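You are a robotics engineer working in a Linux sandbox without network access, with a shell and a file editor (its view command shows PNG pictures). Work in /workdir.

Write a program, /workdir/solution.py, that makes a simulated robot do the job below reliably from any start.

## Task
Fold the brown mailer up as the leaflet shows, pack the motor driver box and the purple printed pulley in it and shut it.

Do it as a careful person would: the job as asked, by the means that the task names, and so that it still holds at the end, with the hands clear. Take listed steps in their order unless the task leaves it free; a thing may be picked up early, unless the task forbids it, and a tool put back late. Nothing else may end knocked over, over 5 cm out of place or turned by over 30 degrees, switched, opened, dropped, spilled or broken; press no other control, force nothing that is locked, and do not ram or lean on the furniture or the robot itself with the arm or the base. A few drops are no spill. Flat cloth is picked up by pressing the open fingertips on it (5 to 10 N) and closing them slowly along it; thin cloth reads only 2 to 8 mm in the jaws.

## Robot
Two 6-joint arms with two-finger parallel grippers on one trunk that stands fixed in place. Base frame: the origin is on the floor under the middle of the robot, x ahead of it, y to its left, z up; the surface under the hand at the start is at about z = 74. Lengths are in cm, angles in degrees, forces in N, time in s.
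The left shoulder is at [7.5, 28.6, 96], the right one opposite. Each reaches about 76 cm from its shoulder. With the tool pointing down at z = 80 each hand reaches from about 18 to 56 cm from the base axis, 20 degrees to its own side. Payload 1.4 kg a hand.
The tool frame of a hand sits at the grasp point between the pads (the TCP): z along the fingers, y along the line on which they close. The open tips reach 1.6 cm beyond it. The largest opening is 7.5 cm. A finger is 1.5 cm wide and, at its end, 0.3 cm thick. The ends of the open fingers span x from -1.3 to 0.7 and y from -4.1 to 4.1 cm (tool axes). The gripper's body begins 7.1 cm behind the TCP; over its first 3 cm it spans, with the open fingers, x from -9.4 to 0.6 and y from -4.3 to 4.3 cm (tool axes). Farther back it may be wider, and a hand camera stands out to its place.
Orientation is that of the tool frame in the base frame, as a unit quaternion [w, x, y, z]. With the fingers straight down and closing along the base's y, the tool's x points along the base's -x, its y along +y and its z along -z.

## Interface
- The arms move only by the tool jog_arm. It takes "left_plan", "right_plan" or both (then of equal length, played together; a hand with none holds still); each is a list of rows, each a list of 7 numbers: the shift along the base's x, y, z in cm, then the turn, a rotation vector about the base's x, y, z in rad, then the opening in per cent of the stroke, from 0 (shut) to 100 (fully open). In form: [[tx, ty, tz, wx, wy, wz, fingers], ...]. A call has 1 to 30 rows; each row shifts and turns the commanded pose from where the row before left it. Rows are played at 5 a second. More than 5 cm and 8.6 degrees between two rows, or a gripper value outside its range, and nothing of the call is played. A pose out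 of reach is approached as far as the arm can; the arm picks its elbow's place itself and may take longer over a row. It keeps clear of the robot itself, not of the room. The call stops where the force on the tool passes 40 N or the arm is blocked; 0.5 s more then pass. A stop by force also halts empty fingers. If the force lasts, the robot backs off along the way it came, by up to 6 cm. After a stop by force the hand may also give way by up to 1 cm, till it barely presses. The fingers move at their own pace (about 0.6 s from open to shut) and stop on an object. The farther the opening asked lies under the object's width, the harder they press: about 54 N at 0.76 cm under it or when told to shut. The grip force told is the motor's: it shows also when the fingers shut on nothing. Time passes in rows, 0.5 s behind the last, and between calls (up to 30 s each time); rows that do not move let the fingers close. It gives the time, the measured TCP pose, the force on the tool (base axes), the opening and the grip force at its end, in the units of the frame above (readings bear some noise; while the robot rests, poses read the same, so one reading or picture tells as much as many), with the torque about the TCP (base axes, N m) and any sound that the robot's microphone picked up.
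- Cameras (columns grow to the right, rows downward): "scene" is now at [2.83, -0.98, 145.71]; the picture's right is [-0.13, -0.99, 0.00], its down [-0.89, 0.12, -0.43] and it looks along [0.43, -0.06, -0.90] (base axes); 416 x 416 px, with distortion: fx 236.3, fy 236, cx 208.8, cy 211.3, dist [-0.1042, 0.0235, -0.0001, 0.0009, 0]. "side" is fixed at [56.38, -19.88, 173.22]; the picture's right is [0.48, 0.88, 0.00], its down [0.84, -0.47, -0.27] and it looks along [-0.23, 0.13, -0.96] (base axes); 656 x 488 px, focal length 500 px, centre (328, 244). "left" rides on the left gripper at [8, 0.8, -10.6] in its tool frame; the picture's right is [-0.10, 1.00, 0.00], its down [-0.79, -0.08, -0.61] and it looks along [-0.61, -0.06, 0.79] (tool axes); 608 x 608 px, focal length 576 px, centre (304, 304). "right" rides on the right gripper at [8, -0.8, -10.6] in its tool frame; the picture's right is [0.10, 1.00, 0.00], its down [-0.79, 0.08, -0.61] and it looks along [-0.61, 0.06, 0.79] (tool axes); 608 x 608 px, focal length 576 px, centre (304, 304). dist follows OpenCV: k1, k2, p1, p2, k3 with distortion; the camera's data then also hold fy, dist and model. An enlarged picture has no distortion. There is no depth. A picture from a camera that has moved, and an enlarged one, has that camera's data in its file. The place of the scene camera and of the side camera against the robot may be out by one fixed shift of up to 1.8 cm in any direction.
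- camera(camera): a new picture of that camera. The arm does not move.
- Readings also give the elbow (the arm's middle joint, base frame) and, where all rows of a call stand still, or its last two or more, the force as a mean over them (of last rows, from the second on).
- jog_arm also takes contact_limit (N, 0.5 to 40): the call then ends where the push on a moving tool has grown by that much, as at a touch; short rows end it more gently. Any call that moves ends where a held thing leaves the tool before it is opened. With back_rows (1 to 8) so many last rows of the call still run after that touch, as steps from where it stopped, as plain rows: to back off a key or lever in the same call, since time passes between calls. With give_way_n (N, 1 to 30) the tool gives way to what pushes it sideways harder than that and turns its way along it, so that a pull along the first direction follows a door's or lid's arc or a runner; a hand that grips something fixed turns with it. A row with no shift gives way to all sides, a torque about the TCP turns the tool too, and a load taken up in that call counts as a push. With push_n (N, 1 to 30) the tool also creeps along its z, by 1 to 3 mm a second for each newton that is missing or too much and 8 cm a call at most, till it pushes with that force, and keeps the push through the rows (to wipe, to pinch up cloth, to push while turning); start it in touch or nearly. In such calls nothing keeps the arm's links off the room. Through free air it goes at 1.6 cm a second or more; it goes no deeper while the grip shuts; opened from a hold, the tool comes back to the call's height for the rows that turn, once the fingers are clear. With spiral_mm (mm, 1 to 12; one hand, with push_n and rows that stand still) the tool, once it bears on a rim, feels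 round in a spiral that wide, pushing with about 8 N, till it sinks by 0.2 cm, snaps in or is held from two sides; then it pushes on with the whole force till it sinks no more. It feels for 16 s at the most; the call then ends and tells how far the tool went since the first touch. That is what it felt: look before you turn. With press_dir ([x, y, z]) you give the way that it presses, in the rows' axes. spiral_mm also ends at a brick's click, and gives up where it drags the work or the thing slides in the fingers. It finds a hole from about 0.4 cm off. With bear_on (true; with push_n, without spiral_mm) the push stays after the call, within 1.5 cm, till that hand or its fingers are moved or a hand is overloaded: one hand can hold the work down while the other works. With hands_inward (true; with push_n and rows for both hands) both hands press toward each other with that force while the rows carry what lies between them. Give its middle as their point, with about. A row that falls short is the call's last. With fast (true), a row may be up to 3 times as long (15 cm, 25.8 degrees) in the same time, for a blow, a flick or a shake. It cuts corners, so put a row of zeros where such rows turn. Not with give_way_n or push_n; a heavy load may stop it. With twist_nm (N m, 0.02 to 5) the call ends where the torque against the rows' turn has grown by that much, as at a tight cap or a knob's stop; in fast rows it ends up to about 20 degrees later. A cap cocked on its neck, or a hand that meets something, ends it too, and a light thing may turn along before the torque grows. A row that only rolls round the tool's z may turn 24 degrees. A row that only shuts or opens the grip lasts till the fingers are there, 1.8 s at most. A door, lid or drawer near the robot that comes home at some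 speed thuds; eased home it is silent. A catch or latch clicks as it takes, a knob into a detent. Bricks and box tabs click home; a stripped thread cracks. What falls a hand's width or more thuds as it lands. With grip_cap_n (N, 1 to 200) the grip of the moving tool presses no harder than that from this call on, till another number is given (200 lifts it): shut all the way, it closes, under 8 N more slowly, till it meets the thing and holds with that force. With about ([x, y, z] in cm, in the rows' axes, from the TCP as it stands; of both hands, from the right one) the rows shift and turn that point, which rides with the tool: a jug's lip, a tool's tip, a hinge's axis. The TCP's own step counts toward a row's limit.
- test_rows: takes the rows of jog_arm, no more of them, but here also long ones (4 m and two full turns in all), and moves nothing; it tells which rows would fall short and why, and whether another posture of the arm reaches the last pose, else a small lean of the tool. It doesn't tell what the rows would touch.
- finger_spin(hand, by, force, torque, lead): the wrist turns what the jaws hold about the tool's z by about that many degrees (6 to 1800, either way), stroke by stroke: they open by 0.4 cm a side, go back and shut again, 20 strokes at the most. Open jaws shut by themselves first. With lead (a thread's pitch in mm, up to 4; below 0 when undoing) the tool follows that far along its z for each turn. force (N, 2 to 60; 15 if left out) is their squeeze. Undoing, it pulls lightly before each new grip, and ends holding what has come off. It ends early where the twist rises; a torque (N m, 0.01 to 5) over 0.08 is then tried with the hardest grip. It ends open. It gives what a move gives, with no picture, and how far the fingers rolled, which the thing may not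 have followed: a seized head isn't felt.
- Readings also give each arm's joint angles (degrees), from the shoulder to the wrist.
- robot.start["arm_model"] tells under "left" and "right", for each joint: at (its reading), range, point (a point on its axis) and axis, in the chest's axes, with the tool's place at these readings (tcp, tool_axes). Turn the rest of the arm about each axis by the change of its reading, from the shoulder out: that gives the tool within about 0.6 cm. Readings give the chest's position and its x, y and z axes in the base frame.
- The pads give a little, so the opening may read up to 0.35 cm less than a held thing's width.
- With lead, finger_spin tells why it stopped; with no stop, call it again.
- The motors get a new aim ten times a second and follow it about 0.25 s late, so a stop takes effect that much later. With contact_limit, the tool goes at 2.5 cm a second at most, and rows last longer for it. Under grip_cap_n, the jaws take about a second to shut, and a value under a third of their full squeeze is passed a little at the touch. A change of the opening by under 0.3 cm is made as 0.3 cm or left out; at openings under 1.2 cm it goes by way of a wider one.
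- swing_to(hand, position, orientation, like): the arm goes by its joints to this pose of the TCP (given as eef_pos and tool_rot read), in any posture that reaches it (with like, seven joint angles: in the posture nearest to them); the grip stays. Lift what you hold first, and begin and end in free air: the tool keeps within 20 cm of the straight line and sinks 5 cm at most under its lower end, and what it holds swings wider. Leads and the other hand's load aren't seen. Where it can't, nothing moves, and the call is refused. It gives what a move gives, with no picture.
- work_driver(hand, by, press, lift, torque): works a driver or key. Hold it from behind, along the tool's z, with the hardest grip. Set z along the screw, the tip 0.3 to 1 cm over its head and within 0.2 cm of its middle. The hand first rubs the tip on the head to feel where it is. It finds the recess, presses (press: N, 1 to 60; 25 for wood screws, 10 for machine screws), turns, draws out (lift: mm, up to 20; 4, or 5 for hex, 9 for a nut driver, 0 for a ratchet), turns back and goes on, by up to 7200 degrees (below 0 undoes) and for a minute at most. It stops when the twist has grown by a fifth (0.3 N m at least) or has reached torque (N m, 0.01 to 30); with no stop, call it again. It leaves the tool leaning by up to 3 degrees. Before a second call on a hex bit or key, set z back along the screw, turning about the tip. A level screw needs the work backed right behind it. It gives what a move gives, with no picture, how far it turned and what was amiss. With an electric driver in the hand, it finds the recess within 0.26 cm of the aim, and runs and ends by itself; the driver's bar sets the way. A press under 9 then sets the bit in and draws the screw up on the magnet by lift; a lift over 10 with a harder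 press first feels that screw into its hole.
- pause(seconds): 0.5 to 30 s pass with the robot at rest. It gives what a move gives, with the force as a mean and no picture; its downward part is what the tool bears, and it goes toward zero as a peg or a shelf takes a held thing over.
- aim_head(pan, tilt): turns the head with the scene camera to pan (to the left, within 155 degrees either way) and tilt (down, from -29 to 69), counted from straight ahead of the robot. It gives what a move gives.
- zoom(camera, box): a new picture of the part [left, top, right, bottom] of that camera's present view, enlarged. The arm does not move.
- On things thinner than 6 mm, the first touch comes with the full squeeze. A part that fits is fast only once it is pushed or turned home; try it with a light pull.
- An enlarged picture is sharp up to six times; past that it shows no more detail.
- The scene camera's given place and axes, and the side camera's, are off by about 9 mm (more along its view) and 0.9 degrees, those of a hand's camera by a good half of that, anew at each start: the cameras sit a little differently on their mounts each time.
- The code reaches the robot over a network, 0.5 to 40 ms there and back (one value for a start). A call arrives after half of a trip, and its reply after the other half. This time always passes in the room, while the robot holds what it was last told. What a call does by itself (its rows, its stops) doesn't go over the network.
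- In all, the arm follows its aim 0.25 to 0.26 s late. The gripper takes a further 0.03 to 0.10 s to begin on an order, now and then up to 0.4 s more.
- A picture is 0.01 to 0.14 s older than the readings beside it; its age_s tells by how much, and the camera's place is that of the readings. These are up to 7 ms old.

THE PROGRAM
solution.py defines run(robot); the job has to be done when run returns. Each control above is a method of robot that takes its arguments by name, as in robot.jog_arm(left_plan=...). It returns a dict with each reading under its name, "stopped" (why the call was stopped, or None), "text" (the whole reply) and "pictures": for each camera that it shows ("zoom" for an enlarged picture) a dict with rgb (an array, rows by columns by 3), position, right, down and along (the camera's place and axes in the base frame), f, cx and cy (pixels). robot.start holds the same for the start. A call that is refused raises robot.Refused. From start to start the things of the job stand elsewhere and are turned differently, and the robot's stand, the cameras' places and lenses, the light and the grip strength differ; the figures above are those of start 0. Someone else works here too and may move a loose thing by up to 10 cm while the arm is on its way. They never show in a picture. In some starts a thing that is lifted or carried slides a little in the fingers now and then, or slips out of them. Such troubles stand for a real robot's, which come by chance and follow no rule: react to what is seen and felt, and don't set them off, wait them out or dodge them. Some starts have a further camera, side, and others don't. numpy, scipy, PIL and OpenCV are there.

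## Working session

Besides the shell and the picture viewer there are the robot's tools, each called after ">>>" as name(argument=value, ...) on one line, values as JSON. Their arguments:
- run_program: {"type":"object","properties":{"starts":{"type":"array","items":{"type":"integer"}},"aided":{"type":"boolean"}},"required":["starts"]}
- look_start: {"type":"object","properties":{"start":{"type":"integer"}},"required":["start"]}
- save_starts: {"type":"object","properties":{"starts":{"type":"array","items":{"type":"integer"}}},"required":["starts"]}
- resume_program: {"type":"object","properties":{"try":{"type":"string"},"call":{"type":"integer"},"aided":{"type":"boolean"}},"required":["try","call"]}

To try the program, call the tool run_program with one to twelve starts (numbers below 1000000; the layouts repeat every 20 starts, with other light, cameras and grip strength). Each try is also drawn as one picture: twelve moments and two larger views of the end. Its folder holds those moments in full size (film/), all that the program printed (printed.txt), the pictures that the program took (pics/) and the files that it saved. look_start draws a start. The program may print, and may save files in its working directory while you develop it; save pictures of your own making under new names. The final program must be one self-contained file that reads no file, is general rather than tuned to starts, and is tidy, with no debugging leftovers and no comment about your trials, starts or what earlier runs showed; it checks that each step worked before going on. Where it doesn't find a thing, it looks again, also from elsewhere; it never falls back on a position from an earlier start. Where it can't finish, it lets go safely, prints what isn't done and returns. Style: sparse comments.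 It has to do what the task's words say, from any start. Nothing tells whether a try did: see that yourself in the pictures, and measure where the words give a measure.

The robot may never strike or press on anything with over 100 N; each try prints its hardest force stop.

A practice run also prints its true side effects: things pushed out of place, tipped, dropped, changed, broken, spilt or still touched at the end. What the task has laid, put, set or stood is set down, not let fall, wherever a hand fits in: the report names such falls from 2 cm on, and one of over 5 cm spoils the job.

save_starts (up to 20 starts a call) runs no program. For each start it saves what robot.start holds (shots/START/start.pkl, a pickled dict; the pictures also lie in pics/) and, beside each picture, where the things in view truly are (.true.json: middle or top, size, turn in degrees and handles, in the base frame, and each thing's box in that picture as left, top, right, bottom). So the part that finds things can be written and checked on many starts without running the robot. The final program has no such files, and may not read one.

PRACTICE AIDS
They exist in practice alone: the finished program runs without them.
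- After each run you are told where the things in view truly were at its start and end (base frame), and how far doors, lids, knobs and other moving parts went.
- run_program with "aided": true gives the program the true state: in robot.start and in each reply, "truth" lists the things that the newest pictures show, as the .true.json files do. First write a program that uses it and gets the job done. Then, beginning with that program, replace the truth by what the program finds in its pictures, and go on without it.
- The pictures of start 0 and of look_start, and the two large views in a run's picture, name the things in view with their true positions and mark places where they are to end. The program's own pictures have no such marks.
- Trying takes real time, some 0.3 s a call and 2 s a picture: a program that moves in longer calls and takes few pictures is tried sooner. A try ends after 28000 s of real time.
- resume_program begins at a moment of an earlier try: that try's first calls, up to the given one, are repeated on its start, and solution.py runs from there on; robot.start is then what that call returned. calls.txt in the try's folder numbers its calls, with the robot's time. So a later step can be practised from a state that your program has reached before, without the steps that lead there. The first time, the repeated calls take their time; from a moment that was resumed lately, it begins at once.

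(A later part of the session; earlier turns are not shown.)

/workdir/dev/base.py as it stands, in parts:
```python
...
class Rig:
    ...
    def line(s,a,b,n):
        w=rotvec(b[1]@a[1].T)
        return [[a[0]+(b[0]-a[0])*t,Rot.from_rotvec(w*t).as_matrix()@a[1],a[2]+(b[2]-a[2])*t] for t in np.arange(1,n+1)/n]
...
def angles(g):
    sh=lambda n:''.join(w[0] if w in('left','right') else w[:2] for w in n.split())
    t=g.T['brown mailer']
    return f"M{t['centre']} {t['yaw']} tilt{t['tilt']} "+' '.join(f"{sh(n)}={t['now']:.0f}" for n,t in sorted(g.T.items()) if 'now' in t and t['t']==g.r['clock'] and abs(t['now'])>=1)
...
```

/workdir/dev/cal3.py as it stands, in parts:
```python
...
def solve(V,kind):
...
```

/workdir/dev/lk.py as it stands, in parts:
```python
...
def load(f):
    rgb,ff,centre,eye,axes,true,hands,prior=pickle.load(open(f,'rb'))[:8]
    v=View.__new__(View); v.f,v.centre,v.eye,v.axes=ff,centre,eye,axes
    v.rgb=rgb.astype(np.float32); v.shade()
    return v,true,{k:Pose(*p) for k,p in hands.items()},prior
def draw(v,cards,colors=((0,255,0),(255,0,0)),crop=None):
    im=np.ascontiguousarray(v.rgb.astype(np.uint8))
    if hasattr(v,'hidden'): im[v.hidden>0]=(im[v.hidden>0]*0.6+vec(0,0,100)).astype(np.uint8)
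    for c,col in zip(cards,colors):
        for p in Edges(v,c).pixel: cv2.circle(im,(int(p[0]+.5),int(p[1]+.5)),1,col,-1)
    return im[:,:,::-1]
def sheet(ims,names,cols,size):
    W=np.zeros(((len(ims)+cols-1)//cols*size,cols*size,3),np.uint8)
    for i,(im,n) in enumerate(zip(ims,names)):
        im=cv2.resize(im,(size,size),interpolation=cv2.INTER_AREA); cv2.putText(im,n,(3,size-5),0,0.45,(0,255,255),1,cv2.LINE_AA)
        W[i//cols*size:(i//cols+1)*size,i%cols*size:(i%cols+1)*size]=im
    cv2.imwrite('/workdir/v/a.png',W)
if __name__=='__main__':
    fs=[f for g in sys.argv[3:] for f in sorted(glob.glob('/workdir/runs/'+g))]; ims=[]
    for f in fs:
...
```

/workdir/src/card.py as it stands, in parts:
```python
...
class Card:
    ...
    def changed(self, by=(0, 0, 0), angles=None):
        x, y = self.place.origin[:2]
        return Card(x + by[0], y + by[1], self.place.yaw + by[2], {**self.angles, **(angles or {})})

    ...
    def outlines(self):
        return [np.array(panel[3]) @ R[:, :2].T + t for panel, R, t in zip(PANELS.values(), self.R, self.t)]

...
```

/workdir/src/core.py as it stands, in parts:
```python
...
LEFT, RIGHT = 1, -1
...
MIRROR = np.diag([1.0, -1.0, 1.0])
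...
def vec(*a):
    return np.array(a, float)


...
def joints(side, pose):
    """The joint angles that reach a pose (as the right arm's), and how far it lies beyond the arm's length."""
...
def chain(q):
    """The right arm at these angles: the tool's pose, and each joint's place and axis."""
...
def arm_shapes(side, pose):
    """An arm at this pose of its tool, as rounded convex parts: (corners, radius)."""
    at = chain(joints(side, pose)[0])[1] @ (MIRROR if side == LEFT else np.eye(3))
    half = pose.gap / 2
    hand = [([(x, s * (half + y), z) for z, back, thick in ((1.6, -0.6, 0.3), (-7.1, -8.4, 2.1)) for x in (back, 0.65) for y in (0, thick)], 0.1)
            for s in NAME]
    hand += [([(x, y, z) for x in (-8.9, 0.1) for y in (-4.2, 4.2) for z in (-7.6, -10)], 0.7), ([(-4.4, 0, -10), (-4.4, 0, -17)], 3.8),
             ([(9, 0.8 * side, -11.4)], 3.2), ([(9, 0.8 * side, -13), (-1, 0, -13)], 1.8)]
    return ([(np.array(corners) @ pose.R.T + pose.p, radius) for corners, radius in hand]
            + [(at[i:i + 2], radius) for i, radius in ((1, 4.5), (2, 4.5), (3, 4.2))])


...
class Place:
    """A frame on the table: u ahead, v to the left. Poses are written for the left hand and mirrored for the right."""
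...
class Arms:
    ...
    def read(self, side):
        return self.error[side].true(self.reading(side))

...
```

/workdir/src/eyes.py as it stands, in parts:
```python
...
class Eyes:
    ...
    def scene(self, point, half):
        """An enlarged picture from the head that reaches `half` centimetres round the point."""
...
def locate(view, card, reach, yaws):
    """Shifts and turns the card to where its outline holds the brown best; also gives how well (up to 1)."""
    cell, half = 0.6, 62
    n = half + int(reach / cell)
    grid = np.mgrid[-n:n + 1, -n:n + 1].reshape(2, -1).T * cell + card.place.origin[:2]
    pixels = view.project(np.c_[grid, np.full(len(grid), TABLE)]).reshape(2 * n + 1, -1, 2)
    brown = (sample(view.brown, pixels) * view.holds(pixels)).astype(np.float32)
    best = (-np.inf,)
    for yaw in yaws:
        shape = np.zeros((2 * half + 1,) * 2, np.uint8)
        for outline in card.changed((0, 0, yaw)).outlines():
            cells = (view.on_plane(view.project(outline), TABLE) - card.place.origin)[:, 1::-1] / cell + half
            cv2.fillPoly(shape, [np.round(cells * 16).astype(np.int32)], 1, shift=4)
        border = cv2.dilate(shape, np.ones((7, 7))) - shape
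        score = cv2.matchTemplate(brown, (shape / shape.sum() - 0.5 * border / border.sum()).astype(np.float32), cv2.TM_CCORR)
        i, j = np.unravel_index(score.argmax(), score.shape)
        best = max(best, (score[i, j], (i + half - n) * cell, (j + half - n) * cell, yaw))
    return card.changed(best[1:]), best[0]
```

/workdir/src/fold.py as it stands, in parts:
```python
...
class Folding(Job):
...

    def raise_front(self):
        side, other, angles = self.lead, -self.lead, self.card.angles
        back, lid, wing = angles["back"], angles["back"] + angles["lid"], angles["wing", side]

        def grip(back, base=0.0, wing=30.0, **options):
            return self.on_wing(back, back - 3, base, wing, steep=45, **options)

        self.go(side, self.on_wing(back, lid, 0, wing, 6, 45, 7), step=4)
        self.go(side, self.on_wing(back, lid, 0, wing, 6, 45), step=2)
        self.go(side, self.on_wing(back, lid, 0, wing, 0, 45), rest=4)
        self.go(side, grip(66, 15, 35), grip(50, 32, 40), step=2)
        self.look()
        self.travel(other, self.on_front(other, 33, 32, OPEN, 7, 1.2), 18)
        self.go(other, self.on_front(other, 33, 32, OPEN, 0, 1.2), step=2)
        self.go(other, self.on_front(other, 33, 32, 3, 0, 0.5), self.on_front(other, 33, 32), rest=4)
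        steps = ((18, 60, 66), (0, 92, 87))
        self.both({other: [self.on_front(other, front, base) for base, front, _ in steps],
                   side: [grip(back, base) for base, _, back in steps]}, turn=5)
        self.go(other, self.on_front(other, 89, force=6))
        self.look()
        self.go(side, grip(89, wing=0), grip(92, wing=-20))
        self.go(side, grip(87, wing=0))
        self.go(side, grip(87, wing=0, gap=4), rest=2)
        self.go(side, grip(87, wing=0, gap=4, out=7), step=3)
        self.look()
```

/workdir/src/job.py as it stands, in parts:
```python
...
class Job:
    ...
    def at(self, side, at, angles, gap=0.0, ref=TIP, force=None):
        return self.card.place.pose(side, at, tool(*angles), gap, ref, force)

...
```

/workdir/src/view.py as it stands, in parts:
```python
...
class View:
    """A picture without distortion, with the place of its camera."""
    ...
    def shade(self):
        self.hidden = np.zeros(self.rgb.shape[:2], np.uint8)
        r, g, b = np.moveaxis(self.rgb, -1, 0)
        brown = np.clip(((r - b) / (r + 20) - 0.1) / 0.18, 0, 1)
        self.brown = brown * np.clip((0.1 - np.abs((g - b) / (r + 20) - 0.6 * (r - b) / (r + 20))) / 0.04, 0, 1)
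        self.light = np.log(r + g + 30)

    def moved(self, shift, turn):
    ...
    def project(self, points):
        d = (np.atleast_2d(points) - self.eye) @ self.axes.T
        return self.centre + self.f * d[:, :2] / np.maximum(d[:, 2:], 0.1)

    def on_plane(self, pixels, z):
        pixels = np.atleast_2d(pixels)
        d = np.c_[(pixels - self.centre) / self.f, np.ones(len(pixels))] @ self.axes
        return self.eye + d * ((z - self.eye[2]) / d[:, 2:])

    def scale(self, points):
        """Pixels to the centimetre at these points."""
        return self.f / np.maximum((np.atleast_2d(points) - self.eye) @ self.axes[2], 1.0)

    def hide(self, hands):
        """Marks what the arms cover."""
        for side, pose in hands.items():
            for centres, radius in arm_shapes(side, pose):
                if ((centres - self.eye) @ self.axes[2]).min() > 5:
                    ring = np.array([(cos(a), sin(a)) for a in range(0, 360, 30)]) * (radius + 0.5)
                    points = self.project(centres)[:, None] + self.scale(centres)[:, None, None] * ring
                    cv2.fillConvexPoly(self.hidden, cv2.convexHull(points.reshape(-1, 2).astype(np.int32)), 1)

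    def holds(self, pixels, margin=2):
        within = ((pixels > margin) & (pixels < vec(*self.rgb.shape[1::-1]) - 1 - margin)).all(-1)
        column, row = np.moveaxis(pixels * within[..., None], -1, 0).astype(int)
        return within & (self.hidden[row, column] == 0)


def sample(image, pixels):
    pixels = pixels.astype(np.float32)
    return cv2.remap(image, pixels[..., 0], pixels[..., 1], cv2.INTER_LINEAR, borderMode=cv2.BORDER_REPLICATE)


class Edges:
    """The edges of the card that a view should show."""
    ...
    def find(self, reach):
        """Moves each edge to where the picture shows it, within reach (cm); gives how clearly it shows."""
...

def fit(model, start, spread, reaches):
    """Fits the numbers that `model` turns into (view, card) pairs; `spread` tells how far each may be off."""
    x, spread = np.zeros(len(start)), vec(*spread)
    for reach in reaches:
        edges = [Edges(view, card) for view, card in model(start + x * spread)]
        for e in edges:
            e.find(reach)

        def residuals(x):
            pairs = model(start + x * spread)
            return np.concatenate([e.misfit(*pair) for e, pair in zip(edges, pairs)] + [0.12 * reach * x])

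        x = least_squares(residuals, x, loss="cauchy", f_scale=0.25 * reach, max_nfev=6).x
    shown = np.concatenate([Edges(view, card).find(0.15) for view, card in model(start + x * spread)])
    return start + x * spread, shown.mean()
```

View /workdir/v/a.png

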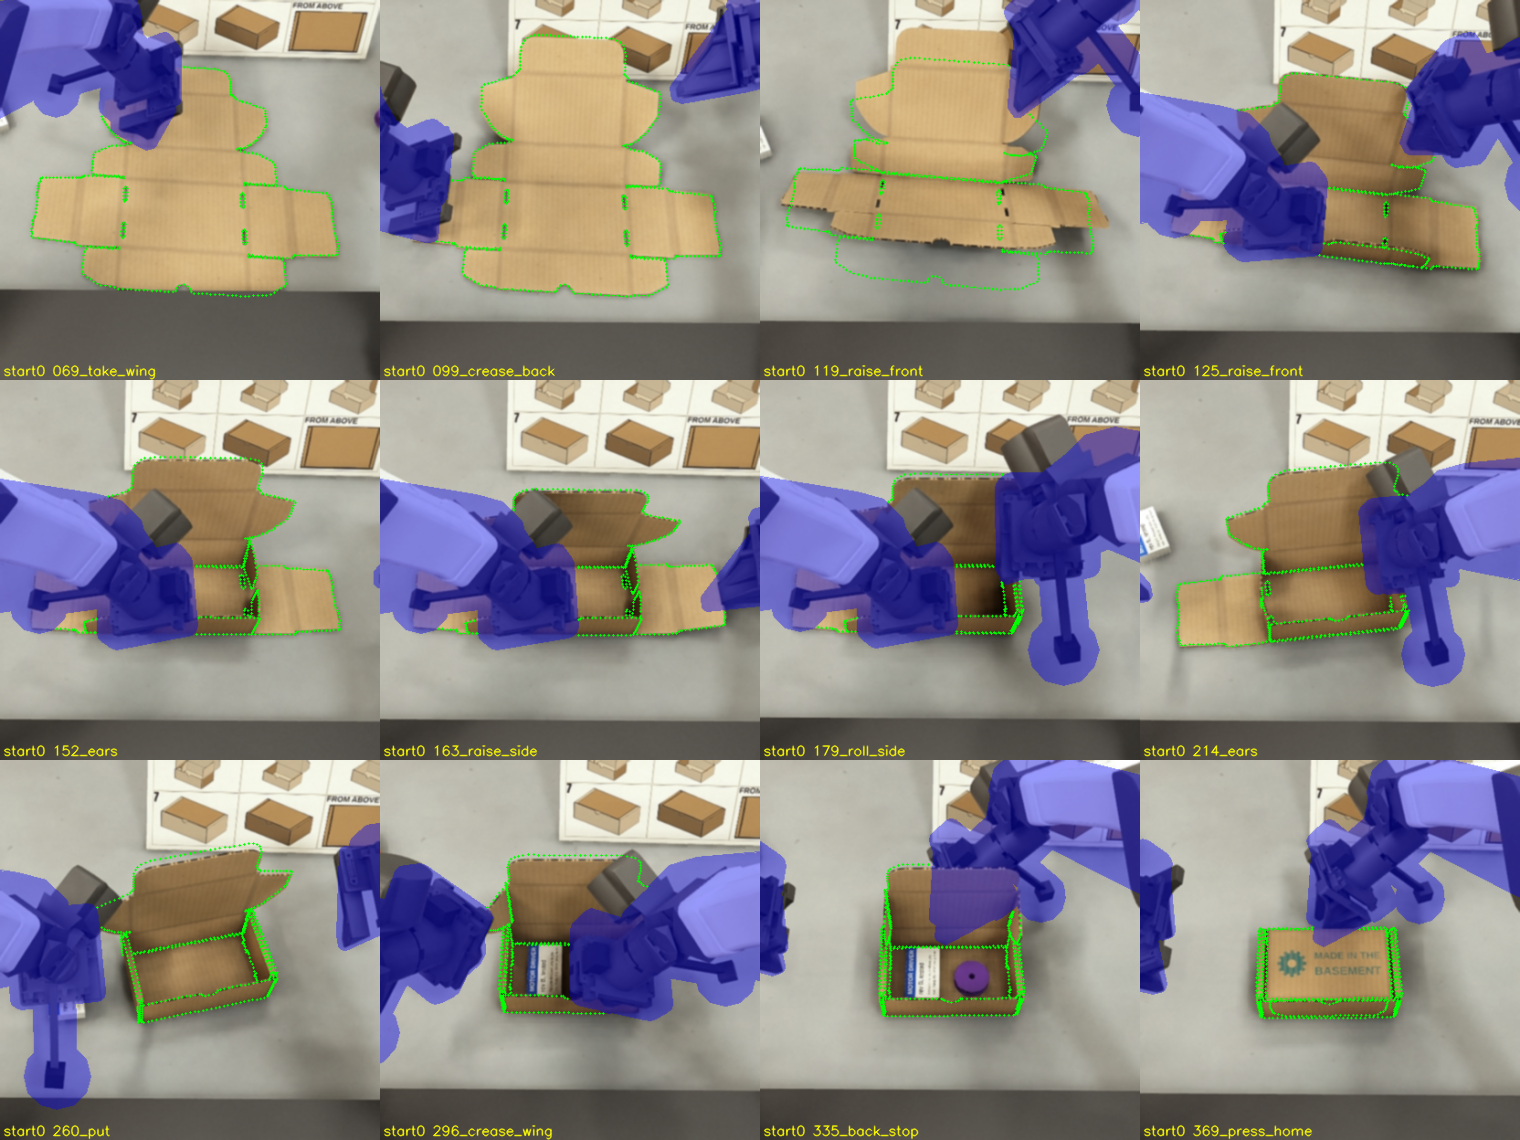

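```bash
cd /workdir; python3 - <<'E'
p='/workdir/src/core.py'; s=open(p).read()
s=s.replace('''    at = chain(joints(side, pose)[0])[1] @ (MIRROR if side == LEFT else np.eye(3))
''','''    at, axes = (a @ (MIRROR if side == LEFT else np.eye(3)) for a in chain(joints(side, pose)[0])[1:])
''')
s=s.replace('''([(9, 0.8 * side, -11.4)], 3.2), ([(9, 0.8 * side, -13), (-1, 0, -13)], 1.8)]''','''([(9, 0.8 * side, -11.4)], 2.2), ([(9, 0.8 * side, -13), (-1, 0, -13)], 1.2)]''')
s=s.replace('''(3, 4.2))])''','''(3, 3.8))] + [(at[4] - np.outer((0, 6), axes[4]), 3.8)])''')
open(p,'w').write(s)
p='/workdir/src/view.py'; s=open(p).read()
s+='''

def cover(view, card):
    """Square centimetres of brown within the card's outline, less those of other colours."""
    shape = np.zeros(view.brown.shape, np.uint8)
    for outline in card.outlines():
        cv2.fillPoly(shape, [np.round(view.project(outline) * 16).astype(np.int32)], 1, shift=4)
    return (2 * view.brown[shape > view.hidden] - 1).sum() / view.scale(card.place.origin)[0] ** 2


def follow(view, card, spreads, slide=1.0):
    """Fits the card's place, and the creases in `spreads`, to a view; also gives how clearly its edges show there."""
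    spread = vec(slide, slide, 3 * slide, *spreads.values())

    def model(x):
        return card.changed(x[:3], {name: card.angles[name] + by for name, by in zip(spreads, x[3:])})

    x = np.zeros(len(spread))
    for size in (1.0, 1.0, 0.5):
        for i in np.flatnonzero(spread >= np.r_[0, 0, 0, [4] * len(spreads)]):
            tries = x + np.outer(vec(0, -1, 1, -2, 2) * size * 0.7, np.eye(len(x))[i] * spread)
            x = max(tries, key=lambda t: cover(view, model(t)) - 1.5 * np.sum((t / spread) ** 2))
    x, quality = fit(lambda x: [(view, model(x))], np.zeros(len(x)), spread, (1.0, 0.7, 0.5, 0.35, 0.25), x)
    return model(x), quality
'''
s=s.replace('''def fit(model, start, spread, reaches):''','''def fit(model, start, spread, reaches, guess=None):''')
s=s.replace('''    x, spread = np.zeros(len(start)), vec(*spread)
''','''    spread = vec(*spread)
    x = np.zeros(len(start)) if guess is None else (guess - start) / spread
''')
open(p,'w').write(s)
E
cat > dev/lk2.py <<'E'
from lk import *
import time, geo, multiprocessing as mp
def one(f):
    rng=np.random.default_rng(abs(hash(f[-30:]))%2**31 if 0 else sum(map(ord,f)))
    v,true,hands,prior=load(f); v.hide(hands); sp={}; ex={}
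    for k,a in true.angles.items():
        if k=='base': continue
        if abs(a-prior.angles[k])>8: sp[k]=10; ex[k]=a+rng.normal(0,6)
        elif abs(a)>3 or k in('lid',) and abs(true.angles['back'])>10: sp[k]=4 if k in('back','lid') else 3
    if 'raise_front' in f and abs(true.angles['front'])<5 and true.angles['back']<80: sp['base']=10; ex['base']=30
    t=time.time(); c,q=follow(v,prior.changed(angles=ex),sp); t=time.time()-t
    return f,c,q,true,t,sp
if __name__=='__main__':
    fs=[f for g in sys.argv[1:] for f in sorted(glob.glob('/workdir/runs/'+g))]
    R=mp.Pool(2).map(one,fs); pickle.dump(R,open('/tmp/lk2.pkl','wb')); by={}
    for f,c,q,true,t,sp in R:
        d=c.place.origin-true.place.origin; by.setdefault(f.split('/')[-1][4:-4],[]).append((np.hypot(*d[:2]),abs(c.place.yaw-true.place.yaw),q,t,{k:c.angles[k]-true.angles[k] for k in sp},f))
    for n,L in by.items():
        w={}
        for l in L:
            for k,e in l[4].items():
                k=k if isinstance(k,str) else k[0].replace(' ear','e')
                if abs(e)>abs(w.get(k,0)): w[k]=e
        A=np.array([l[:4] for l in L])
        print(f'{n[:12]:12s} n{len(L):2d} d{A[:,0].mean():.2f}/{A[:,0].max():.2f} y{A[:,1].max():.1f} q{A[:,2].min():.2f} t{A[:,3].max():.1f}',' '.join(f'{k}{e:+.0f}' for k,e in w.items() if abs(e)>4), max(L,key=lambda l:l[0])[5][14:30])
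E
cd dev; export OMP_NUM_THREADS=1; python3 lk2.py '07[56]*/v/*'
```

```text
square_up    n32 d0.07/0.20 y0.7 q0.90 t0.1  076_start14/v/06
take_wing    n37 d0.11/0.24 y0.9 q0.92 t0.1 wing-9 076_start14/v/16
slide_to_wor n 9 d0.07/0.13 y0.7 q0.82 t0.2 back+8 lid-13 wing-22 075_start14/v/08
crease_back  n17 d0.08/0.14 y0.7 q0.86 t0.2 back+8 lid-13 wing-21 075_start14/v/10
raise_front  n21 d0.21/0.48 y1.8 q0.64 t0.2 back-26 lid-34 backe+24 wing+9 base+32 front-15 075_start3/v/117
set_box      n 7 d0.11/0.16 y1.1 q0.89 t0.2 front+7 back-5 075_start0/v/131
ears         n11 d0.12/0.26 y0.7 q0.90 t0.3 front+6 fronte+9 inner-7 076_start0/v/214
nudge_back   n 6 d0.14/0.19 y0.7 q0.95 t0.2 front+6 076_start0/v/157
raise_side   n22 d0.16/0.73 y0.9 q0.82 t0.3 front+6 lid+4 fronte-12 backe-10 outer+8 top+18 inner-18 076_start0/v/167
roll_side    n 8 d0.22/0.30 y0.5 q0.89 t0.3 back-9 lid+12 fronte+14 backe-4 top+35 inner-44 075_start0/v/239
seat_side    n 8 d0.18/0.26 y0.9 q0.82 t0.3 back+14 lid-15 fronte+18 top+34 inner-40 076_start3/v/185
change_hands n 5 d0.14/0.22 y0.5 q0.89 t0.3 inner-6 076_start0/v/196
put          n 9 d0.24/0.29 y0.4 q0.87 t0.3 front+4 backe+16 top+40 inner-42 076_start0/v/275
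hold_front   n 4 d0.23/0.25 y0.6 q0.84 t0.3 fronte+5 top+23 inner-32 076_start0/v/312
crease_wing  n 4 d0.26/0.34 y0.7 q0.81 t0.3 backe-8 wing+4 top+27 inner-25 076_start0/v/320
squeeze_wing n 4 d0.20/0.22 y0.6 q0.89 t0.3 back-5 lid+7 fronte+14 top+27 inner-34 075_start0/v/327
wing2        n 2 d0.24/0.24 y0.4 q0.88 t0.3 front+4 backe-4 top+25 inner-19 076_start0/v/307
tuck         n 1 d0.23/0.23 y0.1 q0.90 t0.3 front+4 top+22 inner-17 075_start0/v/333
crease_lid   n 2 d3.61/4.28 y3.7 q0.33 t0.3 front-5 back-9 lid+6 outer+8 top+5 inner-8 wing+5 075_start0/v/342
stop         n 1 d0.23/0.23 y0.6 q0.91 t0.3 fronte-8 top+17 inner-12 076_start0/v/331
back_stop    n 1 d0.20/0.20 y0.2 q0.91 t0.3 top+14 inner-10 076_start0/v/335
crease_tuck  n 1 d0.22/0.22 y0.4 q0.89 t0.3 top+22 inner-22 076_start0/v/344
press_home   n 1 d0.16/0.16 y0.1 q0.93 t0.3 top+18 inner-16 076_start0/v/369
home         n 1 d0.21/0.21 y0.1 q0.91 t0.3 backe+11 top+17 inner-13 076_start0/v/372
```

```bash
cd /workdir/dev; cat > lk3.py <<'E'
from lk import *
R=pickle.load(open('/tmp/lk2.pkl','rb')); keys=sys.argv[1].split(','); n=int(sys.argv[2])
R=sorted(R,key=lambda r:-max([abs(e) for k in keys for e in [r[1].angles[k]-r[3].angles[k]]]))[:n]; ims=[]
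for f,c,q,true,t,sp in R:
    v,true,hands,prior=load(f); v.hide(hands); ims.append(draw(v,[true,c])); print(f[14:],f'q{q:.2f}',{k:(round(prior.angles[k]),round(c.angles[k]),round(true.angles[k])) for k in ('base','back','lid')})
sheet(ims,[r[0][18:-4] for r in R],4,380)
E
python3 lk3.py back,lid 8
```

```text
076_start3/v/124_raise_front.pkl q0.73 {'base': (0, 0, 0), 'back': (76, 79, 83), 'lid': (-2, -32, 2)}
076_start18/v/180_raise_front.pkl q0.76 {'base': (0, 0, 0), 'back': (76, 75, 82), 'lid': (-2, -30, 2)}
075_start0/v/122_raise_front.pkl q0.64 {'base': (0, 0, 0), 'back': (76, 55, 81), 'lid': (8, 15, 11)}
076_start0/v/186_seat_side.pkl q0.88 {'base': (0, 0, 0), 'back': (88, 105, 90), 'lid': (6, -9, 6)}
076_start0/v/095_slide_to_work.pkl q0.86 {'base': (0, 0, 0), 'back': (0, 36, 28), 'lid': (0, -9, 5)}
076_start18/v/150_slide_to_work.pkl q0.82 {'base': (0, 0, 0), 'back': (0, 39, 30), 'lid': (0, -13, 1)}
076_start0/v/099_crease_back.pkl q0.86 {'base': (0, 0, 0), 'back': (28, 35, 28), 'lid': (5, -8, 5)}
075_start0/v/092_slide_to_work.pkl q0.86 {'base': (0, 0, 0), 'back': (0, 36, 28), 'lid': (0, -8, 5)}
```

View /workdir/v/a.png

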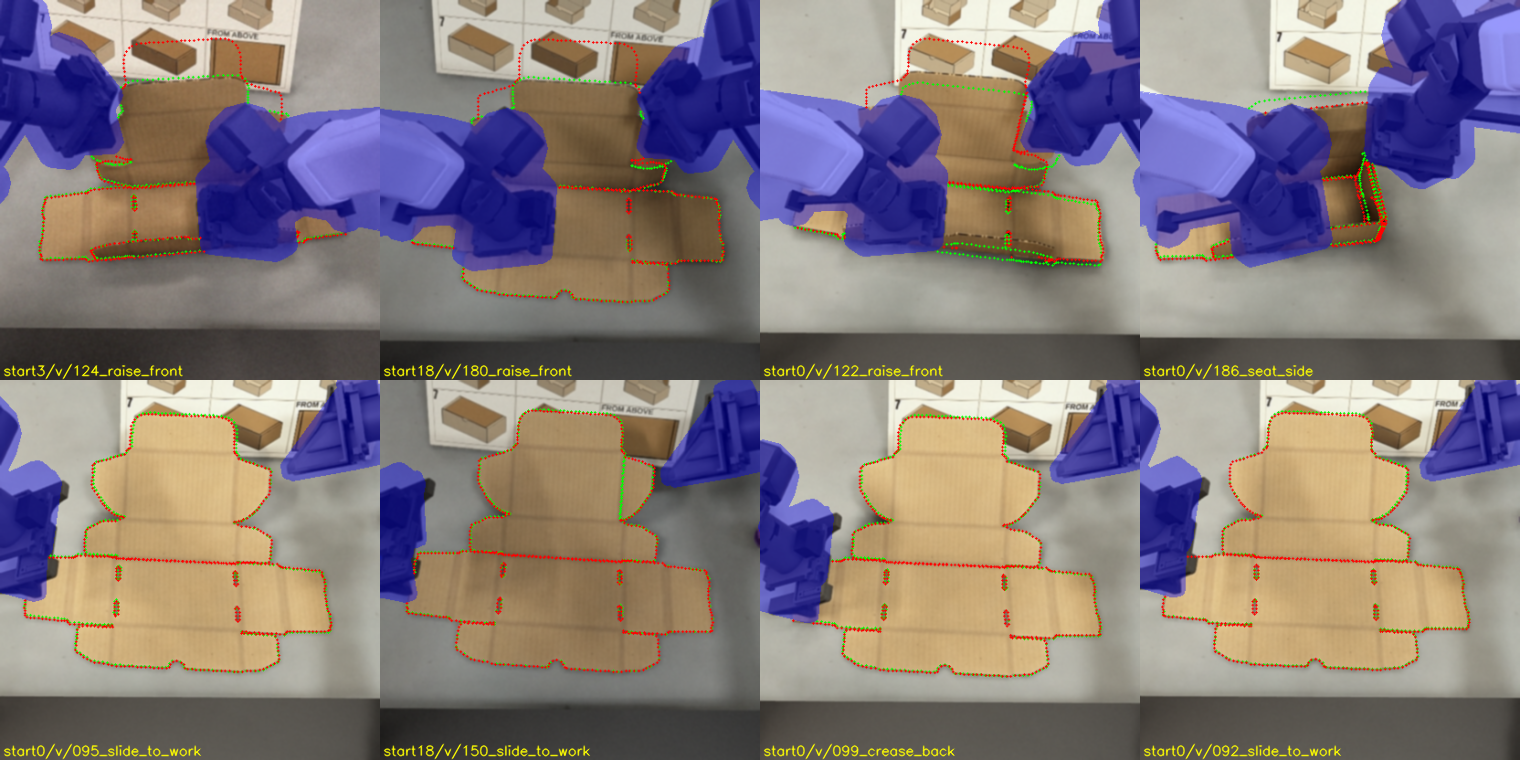

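```bash
cd /workdir; python3 - <<'E'
p='/workdir/src/view.py'; s=open(p).read()
s=s[:s.index('def fit(model')]
s+='''def fit(model, start, spread, reaches, guess=None, trust=0.0):
    """Fits the numbers that `model` turns into (view, card) pairs; `spread` tells how far each may be off `start`."""
    spread = vec(*spread)
    x, unit = np.zeros(len(start)) if guess is None else (guess - start) / spread, np.eye(len(start))
    for reach in reaches:
        edges = [Edges(view, card) for view, card in model(start + x * spread)]
        for e in edges:
            e.find(reach)

        def misfit(x):
            return np.concatenate([e.misfit(*pair) for e, pair in zip(edges, model(start + x * spread))])

        off, step, prior = misfit(x), np.zeros(len(x)), (0.12 * reach) ** 2 + trust
        slope = np.array([(misfit(x + 0.01 * d) - off) / 0.01 for d in unit])
        for _ in range(5):
            weighted = slope / (1 + ((off + step @ slope) / (0.25 * reach)) ** 2)
            step = -np.linalg.solve(weighted @ slope.T + prior * unit, weighted @ off + prior * x)
        x = x + step
    shown = np.concatenate([Edges(view, card).find(0.15) for view, card in model(start + x * spread)] + [[0]])
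    return start + x * spread, shown.mean()


def cover(view, card):
    """Square centimetres within the card's outline that look like it, less those that don't."""
    return (2 * view.likely[view.outline(card)] - 1).sum() / view.scale(card.place.origin)[0] ** 2


def follow(view, card, spreads, slide=1.0):
    """Fits the card's place, and the creases in `spreads`, to a view; also gives how clearly its edges show there."""
    spread = vec(slide, slide, 3 * slide, *spreads.values())

    def model(x):
        return card.changed(x[:3], {name: card.angles[name] + by for name, by in zip(spreads, x[3:])})

    x = np.zeros(len(spread))
    for size in (0.7, 0.7, 0.35):
        for way in np.diag(spread):
            tries = x + np.outer(vec(0, -1, 1, -2, 2) * size, way)
            x = max(tries, key=lambda t: cover(view, model(t)) - 2 * np.sum((t / spread) ** 2))
    x, quality = fit(lambda x: [(view, model(x))], np.zeros(len(x)), spread, (1.0, 0.7, 0.5, 0.35, 0.25), x, 0.1)
    return model(x), quality
'''
s=s.replace('''        self.light = np.log(r + g + 30)
''','''        self.light, self.likely = np.log(r + g + 30), self.brown
''')
s=s.replace('''    def hide(self, hands):
        """Marks what the arms cover."""
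''','''    def outline(self, card):
        shape = np.zeros_like(self.hidden)
        for outline in card.outlines():
            cv2.fillPoly(shape, [np.round(self.project(outline) * 16).astype(np.int32)], 1, shift=4)
        return shape > 0

    def discount(self, hands, backdrop):
        """Marks what tells nothing of the card: what the arms cover, and what is brown without it."""
''')
s=s.replace('''.astype(np.int32)), 1)

    def holds''','''.astype(np.int32)), 1)
        pixels = np.moveaxis(np.indices(self.hidden.shape)[::-1], 0, -1)
        behind = sample(backdrop.likely, backdrop.project(self.on_plane(pixels.reshape(-1, 2), TABLE)).reshape(pixels.shape))
        self.likely = np.where(self.hidden, 0.5, self.brown * (1 - behind / 2))

    def without(self, card):
        """Leaves the card out of what is brown, so that the view can serve as a backdrop."""
        self.likely = cv2.dilate(self.brown * (1 - cv2.dilate(self.outline(card).astype(np.uint8), np.ones((7, 7)))), np.ones((3, 3)))
        return self

    def holds''')
open(p,'w').write(s)
p='/workdir/src/eyes.py'; s=open(p).read()
s=s.replace("sample(view.brown, pixels) * view.holds(pixels)","sample(view.likely, pixels) * view.holds(pixels)")
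open(p,'w').write(s)
p='/workdir/dev/lk.py'; s=open(p).read()
s=s.replace("def draw(",'''def ready(f):
    v,true,hands,prior=load(f); b,bt,*_=load(sorted(glob.glob(os.path.dirname(f)+'/*'))[0]); v.discount(hands,b.without(bt)); return v,true,hands,prior
def draw(''').replace("load(f); v.hide(hands)","ready(f)")
open(p,'w').write(s)
for n in('lk2','lk3'):
    p=f'/workdir/dev/{n}.py'; s=open(p).read().replace("load(f); v.hide(hands)","ready(f)")
    s=s.replace('''        if abs(a-prior.angles[k])>8: sp[k]=10; ex[k]=a+rng.normal(0,6)
        elif abs(a)>3 or k in('lid',) and abs(true.angles['back'])>10: sp[k]=4 if k in('back','lid') else 3''','''        if k[0] in('top','inner'): ex[k]=a
        elif abs(a-prior.angles[k])>8: sp[k]=7; ex[k]=a+rng.normal(0,4)
        elif k in('back','lid') and abs(true.angles['back'])>10: sp[k]=3''')
    open(p,'w').write(s)
E
cd dev; export OMP_NUM_THREADS=1; python3 lk2.py '07[56]*/v/*' | cut -c1-100;  python3 lk3.py back,lid 8
```

```text
square_up    n32 d0.06/0.20 y0.8 q0.90 t0.1  076_start14/v/06
take_wing    n37 d0.11/0.24 y0.9 q0.92 t0.1  076_start14/v/16
slide_to_wor n 9 d0.08/0.13 y0.7 q0.91 t0.1 lid-5 wing-12 075_start14/v/08
crease_back  n17 d0.08/0.14 y0.7 q0.87 t0.1 lid-5 backe+6 075_start14/v/10
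raise_front  n21 d0.22/0.52 y1.7 q0.72 t0.2 back-4 lid-5 wing-12 base+32 front-14 backe+8 075_start3
set_box      n 7 d0.10/0.18 y1.1 q0.79 t0.1  075_start0/v/131
ears         n11 d0.08/0.26 y0.8 q0.87 t0.1 fronte-5 076_start0/v/214
nudge_back   n 6 d0.10/0.14 y1.0 q0.92 t0.1  076_start3/v/156
raise_side   n22 d0.10/0.22 y1.4 q0.83 t0.1 backe-5 075_start3/v/161
roll_side    n 8 d0.14/0.24 y0.4 q0.87 t0.1  076_start0/v/179
seat_side    n 8 d0.12/0.16 y0.9 q0.81 t0.1  076_start3/v/185
change_hands n 5 d0.12/0.20 y0.6 q0.88 t0.1  076_start0/v/196
put          n 9 d0.21/0.26 y0.5 q0.87 t0.1  075_start0/v/276
hold_front   n 4 d0.16/0.21 y0.6 q0.85 t0.1  075_start0/v/313
crease_wing  n 4 d0.22/0.22 y0.3 q0.87 t0.1  075_start0/v/297
squeeze_wing n 4 d0.15/0.22 y0.3 q0.87 t0.1  075_start0/v/303
wing2        n 2 d0.20/0.24 y0.3 q0.87 t0.1  075_start0/v/308
tuck         n 1 d0.24/0.24 y0.3 q0.89 t0.1  075_start0/v/333
crease_lid   n 2 d5.51/7.52 y0.7 q0.26 t0.1 back-6 lid-10 075_start0/v/342
stop         n 1 d0.15/0.15 y0.4 q0.90 t0.1  076_start0/v/331
back_stop    n 1 d0.12/0.12 y0.4 q0.90 t0.1  076_start0/v/335
crease_tuck  n 1 d0.11/0.11 y0.5 q0.90 t0.1  076_start0/v/344
press_home   n 1 d0.06/0.06 y0.2 q0.97 t0.1 tuck+7 076_start0/v/369
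home         n 1 d0.08/0.08 y0.0 q0.91 t0.1  076_start0/v/372
075_start0/v/342_crease_lid.pkl q0.26 {'base': (0, 0, 0), 'back': (90, 87, 91), 'lid': (0, 21, 31)}
075_start0/v/350_crease_lid.pkl q0.51 {'base': (0, 0, 0), 'back': (91, 85, 91), 'lid': (31, 27, 27)}
075_start0/v/092_slide_to_work.pkl q0.95 {'base': (0, 0, 0), 'back': (0, 30, 28), 'lid': (0, 0, 5)}
075_start3/v/123_raise_front.pkl q0.84 {'base': (0, 0, 0), 'back': (76, 85, 86), 'lid': (-2, -2, 3)}
075_start0/v/110_crease_back.pkl q0.92 {'base': (0, 0, 0), 'back': (28, 96, 92), 'lid': (5, 8, 13)}
076_start0/v/095_slide_to_work.pkl q0.95 {'base': (0, 0, 0), 'back': (0, 30, 28), 'lid': (0, 0, 5)}
076_start0/v/130_raise_front.pkl q0.90 {'base': (0, 0, 0), 'back': (75, 76, 80), 'lid': (12, 12, 8)}
075_start0/v/127_raise_front.pkl q0.79 {'base': (0, 0, 0), 'back': (81, 79, 83), 'lid': (11, 9, 9)}
```

```bash
cd /workdir; ls shots | tr '\n' ' '; ls shots/0 shots/0/pics; python3 - <<'E'
import json,glob,cv2,numpy as np
ims=[]
for k in range(20):
    f=glob.glob(f'shots/{k}/pics/*scene.png')[0]; T=json.load(open(f[:-4]+'.true.json')); im=cv2.imread(f)
    T=T if isinstance(T,list) else T.get('things',T)
    for name in('motor driver box','purple printed pulley'):
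        t=[t for t in T if t['name']==name]
        if not t: ims.append(np.zeros((150,150,3),np.uint8)); continue
        b=t[0]['box']; c=((b[0]+b[2])//2,(b[1]+b[3])//2); P=cv2.copyMakeBorder(im,60,60,60,60,0)
        ims.append(cv2.resize(P[int(c[1])+25:int(c[1])+95,int(c[0])+25:int(c[0])+95],(150,150),interpolation=cv2.INTER_CUBIC))
print(t[0])
cv2.imwrite('v/a.png',np.vstack([np.hstack(ims[i:i+10]) for i in range(0,40,10)]))
E
ls runs/076_start0/pics | sed -n '45,75p' | grep png | tr '\n' ' '
```

```text
0 1 10 11 12 13 14 15 16 17 18 19 2 3 4 5 6 7 8 9 shots/0:
pics
start.pkl

shots/0/pics:
000_left.json
000_left.png
000_left.true.json
000_right.json
000_right.png
000_right.true.json
000_scene.json
000_scene.png
000_scene.true.json
000_side.json
000_side.png
000_side.true.json
{'name': 'purple printed pulley', 'centre': [50.4, -27.6, 74.8], 'size': [5.0, 4.8, 1.7], 'yaw': 144.0, 'tilt': 0, 'foot_top_z': [74.0, 75.7], 'box': [291, 183, 305, 195]}
040_right.png 042_right.png 044_right.png 047_right.png 049_right.png 051_right.png 053_right.png 056_right.png 058_right.png 060_right.png 065_zoom.png 076_zoom.png 082_zoom.png 097_zoom.png 114_zoom.png 
```

View /workdir/v/a.png

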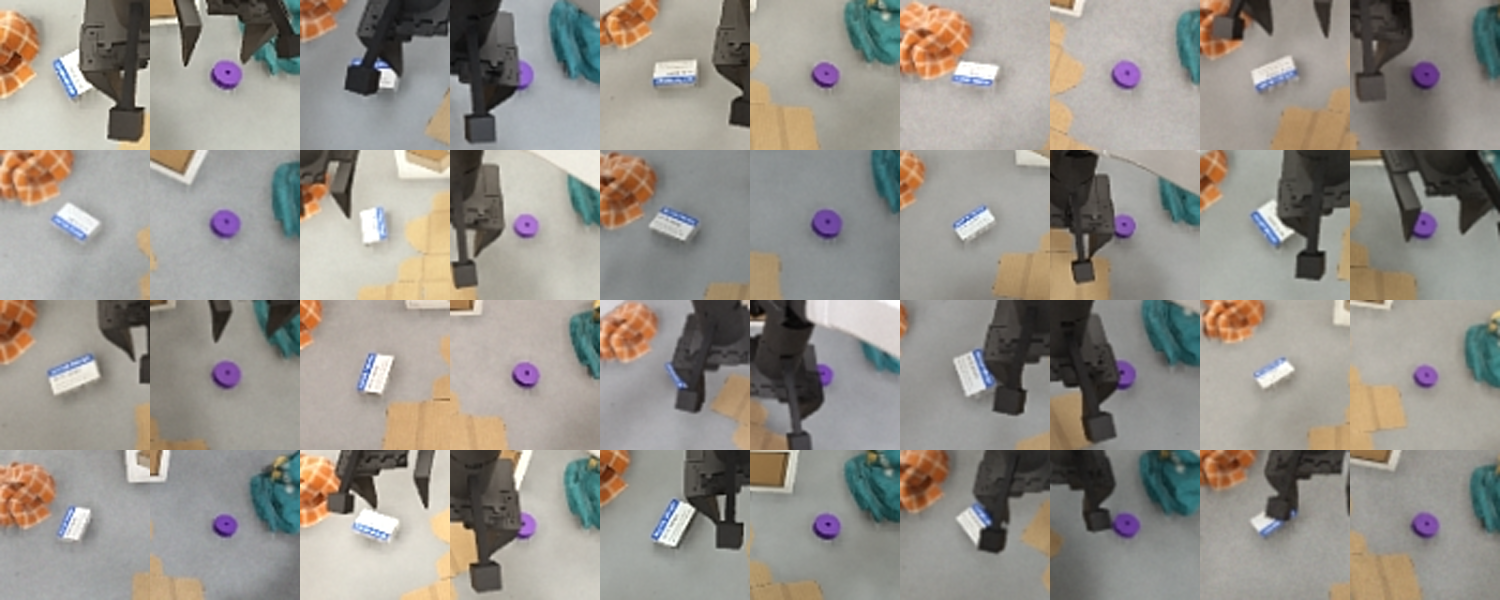

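```bash
cd /workdir; cat > /tmp/o.py <<'E'
import sys; sys.path[:0]=['/workdir/dev']
from lk import *
import json
ims=[];names=[]
C=[]
for f in glob.glob('/workdir/shots/*/pics/000_left.png'):
    T=json.load(open(f[:-4]+'.true.json')); T=T if isinstance(T,list) else T['things']
    for t in T:
        if t['name']=='motor driver box' and 'box' in t:
            b=t['box']
            if min(b)>5 and max(b)<600: C.append(((b[2]-b[0])*(b[3]-b[1]),f,t))
for a,f,t in sorted(C,key=lambda c:-c[0])[:4]:
    J=json.load(open(f[:-4]+'.json')); J['rgb']=cv2.imread(f)[:,:,::-1]; v=View(J); P=Place(*t['centre'][:2],t['yaw'])
    g=np.mgrid[-200:200,-200:200].transpose(1,2,0)*0.04; pts=P.origin+1.8*Z+g[...,1:]*P.R[:,0]-g[...,:1]*P.R[:,1]
    im=sample(v.rgb,v.project(pts.reshape(-1,3)).reshape(400,400,2)).astype(np.uint8)[:,:,::-1].copy()
    for k in range(0,400,25): cv2.line(im,(k,0),(k,8),(0,0,255)); cv2.line(im,(0,k),(8,k),(0,0,255))
    ims.append(im); names.append(f[15:18]); print(t['size'])
sheet(ims,names,4,400)
E
python3 /tmp/o.py
```

```text
[8.0, 4.8, 1.8]
[8.0, 4.8, 1.8]
[8.0, 4.8, 1.8]
[8.0, 4.8, 1.8]
```

View /workdir/v/a.png

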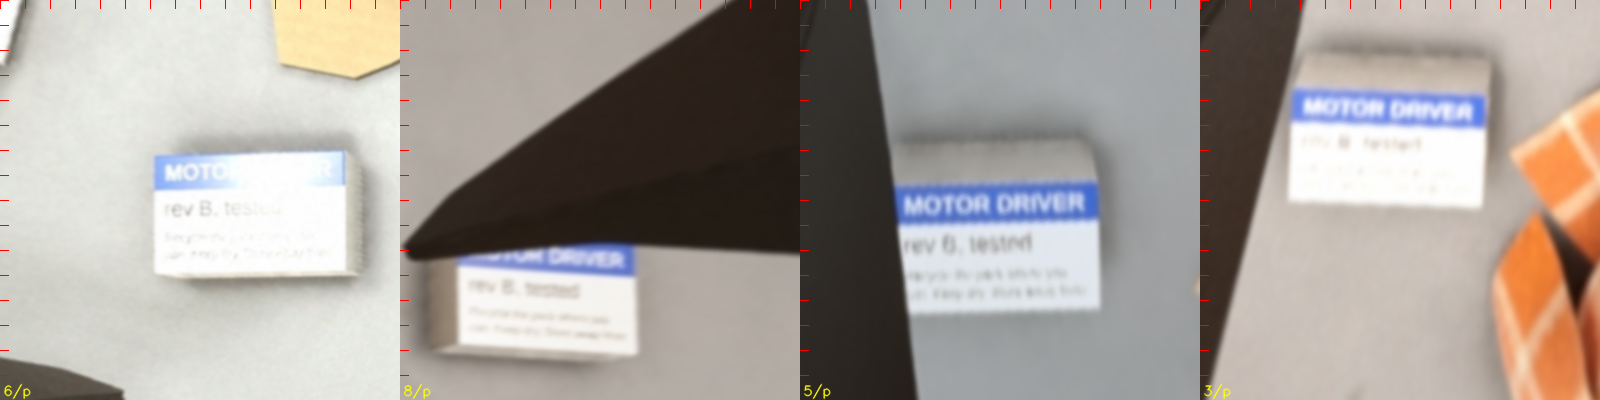

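```bash
cd /workdir; cat > src/things.py <<'E'
from eyes import *

Kind = namedtuple("Kind", "name side length width height ahead")
DRIVER = Kind("motor driver box", LEFT, 8.0, 4.8, 1.8, 0.9)
PULLEY = Kind("purple printed pulley", RIGHT, 4.9, 4.9, 1.7, 0.0)
STRIPE = 1.45


def spot_pulley(view, near, reach):
    r, g, b = np.moveaxis(view.rgb, -1, 0)
    cell, n = 0.2, int((reach + 4) / 0.2)
    purple = view.overhead(np.clip(((np.minimum(r, b) - g) / (b + 20) - 0.08) / 0.08, 0, 1), near + PULLEY.height / 2 * Z, n, cell)
    grid = np.moveaxis(np.mgrid[-n:n + 1, -n:n + 1], 0, -1) * cell
    peak = grid.reshape(-1, 2)[cv2.GaussianBlur(purple, (0, 0), 1.5 / cell).argmax()]
    purple = purple * (np.linalg.norm(grid - peak, axis=-1) < 5)
    area = purple.sum() * cell ** 2
    middle = near[:2] + np.tensordot(purple, grid, 2) / (purple.sum() + 1e-9)
    return Place(*middle, 0), min(area / 20, 1)


def spot_driver(view, near, reach):
    """Finds the label by its blue stripe and its white field."""
    r, g, b = np.moveaxis(view.rgb, -1, 0)
    blue = np.clip(((b - np.maximum(r, g)) / (b + 20) - 0.06) / 0.14, 0, 1) * (g > r - 0.08 * b)
    length, width, place = DRIVER.length / 2, DRIVER.width / 2, Place(*near[:2], 0)
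    for cell, reach, yaws in ((0.3, reach, range(0, 360, 5)), (0.1, 0.8, range(-5, 6))):
        half, best = int(5.6 / cell), (-np.inf,)
        n, middle = half + int(reach / cell), vec(*place.origin[:2], near[2] + DRIVER.height)
        blues, lights = (view.overhead(image, middle, n, cell) for image in (blue, np.log(b + 15)))
        lights = np.maximum(lights, np.median(lights) - 0.15)
        for yaw in yaws:
            u, v = np.tensordot(rot(Z, place.yaw + yaw)[:2, :2].T, np.mgrid[-half:half + 1, -half:half + 1] * cell, 1)
            label, around = (np.clip((np.minimum(length - abs(u), width - abs(v)) + by) / cell + 0.5, 0, 1) for by in (0, 0.8))
            stripe = label * np.clip((v - width + STRIPE) / cell + 0.5, 0, 1)
            stripe, field, ring = ((a / a.sum()).astype(np.float32) for a in (stripe, label - stripe, around - label))
            bluer = cv2.matchTemplate(blues, stripe - field - ring, cv2.TM_CCORR)
            score = bluer + np.clip(cv2.matchTemplate(lights, field - ring, cv2.TM_CCORR), -0.3, 0.3) * np.clip(8 * bluer, 0, 2)
            i, j = np.unravel_index(score.argmax(), score.shape)
            best = max(best, (score[i, j], bluer[i, j], (i + half - n) * cell, (j + half - n) * cell, yaw))
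        place = Place(*(place.origin[:2] + best[2:4]), place.yaw + best[4])
    return place, min(best[1] / 0.5, 1)


def spot(view, kind, near, reach):
    """Where the thing lies within reach of a point at the height of its foot, or None."""
    place, clarity = (spot_driver if kind is DRIVER else spot_pulley)(view, near, reach)
    return place if clarity > 0.4 else None
E
python3 - <<'E'
p='/workdir/src/view.py'; s=open(p).read()
s=s.replace('''    def outline(self, card):''','''    def overhead(self, image, middle, n, cell):
        """An image of this view as it lies on the level plane through `middle`: rows along x, columns along y."""
        grid = np.mgrid[-n:n + 1, -n:n + 1, :1].reshape(3, -1).T * cell + middle
        pixels = self.project(grid).reshape(2 * n + 1, -1, 2)
        return (sample(image, pixels) * self.holds(pixels)).astype(np.float32)

    def outline(self, card):''')
open(p,'w').write(s)
p='/workdir/src/eyes.py'; s=open(p).read()
a=s.index("    grid = np.mgrid[-n:n + 1, -n:n + 1].reshape(2, -1).T * cell"); b=s.index("    best = (-np.inf,)")
s=s[:a]+"    brown = view.overhead(view.likely, card.place.origin, n, cell)\n"+s[b:]
open(p,'w').write(s)
E
cat > dev/th1.py <<'E'
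from lk import *
from things import *
import json,time
import multiprocessing as mp
def one(d):
    S=pickle.load(open(d+'/start.pkl','rb')); pic=dict(S['pictures']['scene']); T=json.load(open(d+'/pics/000_scene.true.json')); T=T if isinstance(T,list) else T['things']
    K=np.array([[pic['f'],0,pic['cx']-.5],[0,pic['fy'],pic['cy']-.5],[0,0,1]]); K2=np.array([[472,0,415.5],[0,472,415.5],[0,0,1.]])
    m=cv2.initUndistortRectifyMap(K,vec(*pic['dist']),None,K2,(832,832),cv2.CV_32FC1); pic.update(rgb=cv2.remap(pic['rgb'],*m,cv2.INTER_CUBIC),f=472,cx=416,cy=416); v=View(pic); out=d.split('/')[-1]
    for kind,fn in((DRIVER,spot_driver),(PULLEY,spot_pulley)):
        t0=time.time(); p,c=fn(v,vec(45,30*kind.side,74),28); t=[t for t in T if t['name']==kind.name]
        out+=f" | c{c:.2f} "+(f"d{np.hypot(*(p.origin-t[0]['centre'])[:2]):.1f}"+(f" y{(p.yaw-t[0]['yaw']+180)%360-180:.0f}" if kind is DRIVER else '') if t else 'hid')
    return out
print(*mp.Pool(2).map(one,[f'/workdir/shots/{k}' for k in range(20)]),sep=';  ')
E
cd dev; OMP_NUM_THREADS=1 python3 th1.py
```

```text
0 | c1.00 d2.5 y-1 | c1.00 d2.8;  1 | c1.00 d1.8 y1 | c0.47 d1.7;  2 | c1.00 d2.0 y1 | c1.00 d2.6;  3 | c1.00 d0.2 y-1 | c1.00 d0.5;  4 | c1.00 d1.5 y1 | c1.00 d2.5;  5 | c1.00 d2.3 y0 | c1.00 d1.7;  6 | c1.00 d1.9 y1 | c1.00 d1.0;  7 | c1.00 d4.6 y-1 | c1.00 d2.7;  8 | c1.00 d2.4 y0 | c1.00 d3.4;  9 | c1.00 d1.6 y0 | c1.00 d1.0;  10 | c1.00 d1.1 y0 | c1.00 d1.8;  11 | c1.00 d1.2 y-1 | c1.00 d1.3;  12 | c1.00 d4.2 y-179 | c0.90 d3.7;  13 | c1.00 d1.3 y0 | c0.81 d0.5;  14 | c1.00 d1.9 y0 | c1.00 d1.6;  15 | c1.00 d1.5 y0 | c1.00 d2.2;  16 | c1.00 d1.6 y0 | c0.94 d3.5;  17 | c1.00 d2.1 y0 | c1.00 d1.6;  18 | c1.00 d2.8 y-1 | c1.00 d1.2;  19 | c1.00 d2.9 y1 | c1.00 d2.7
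```

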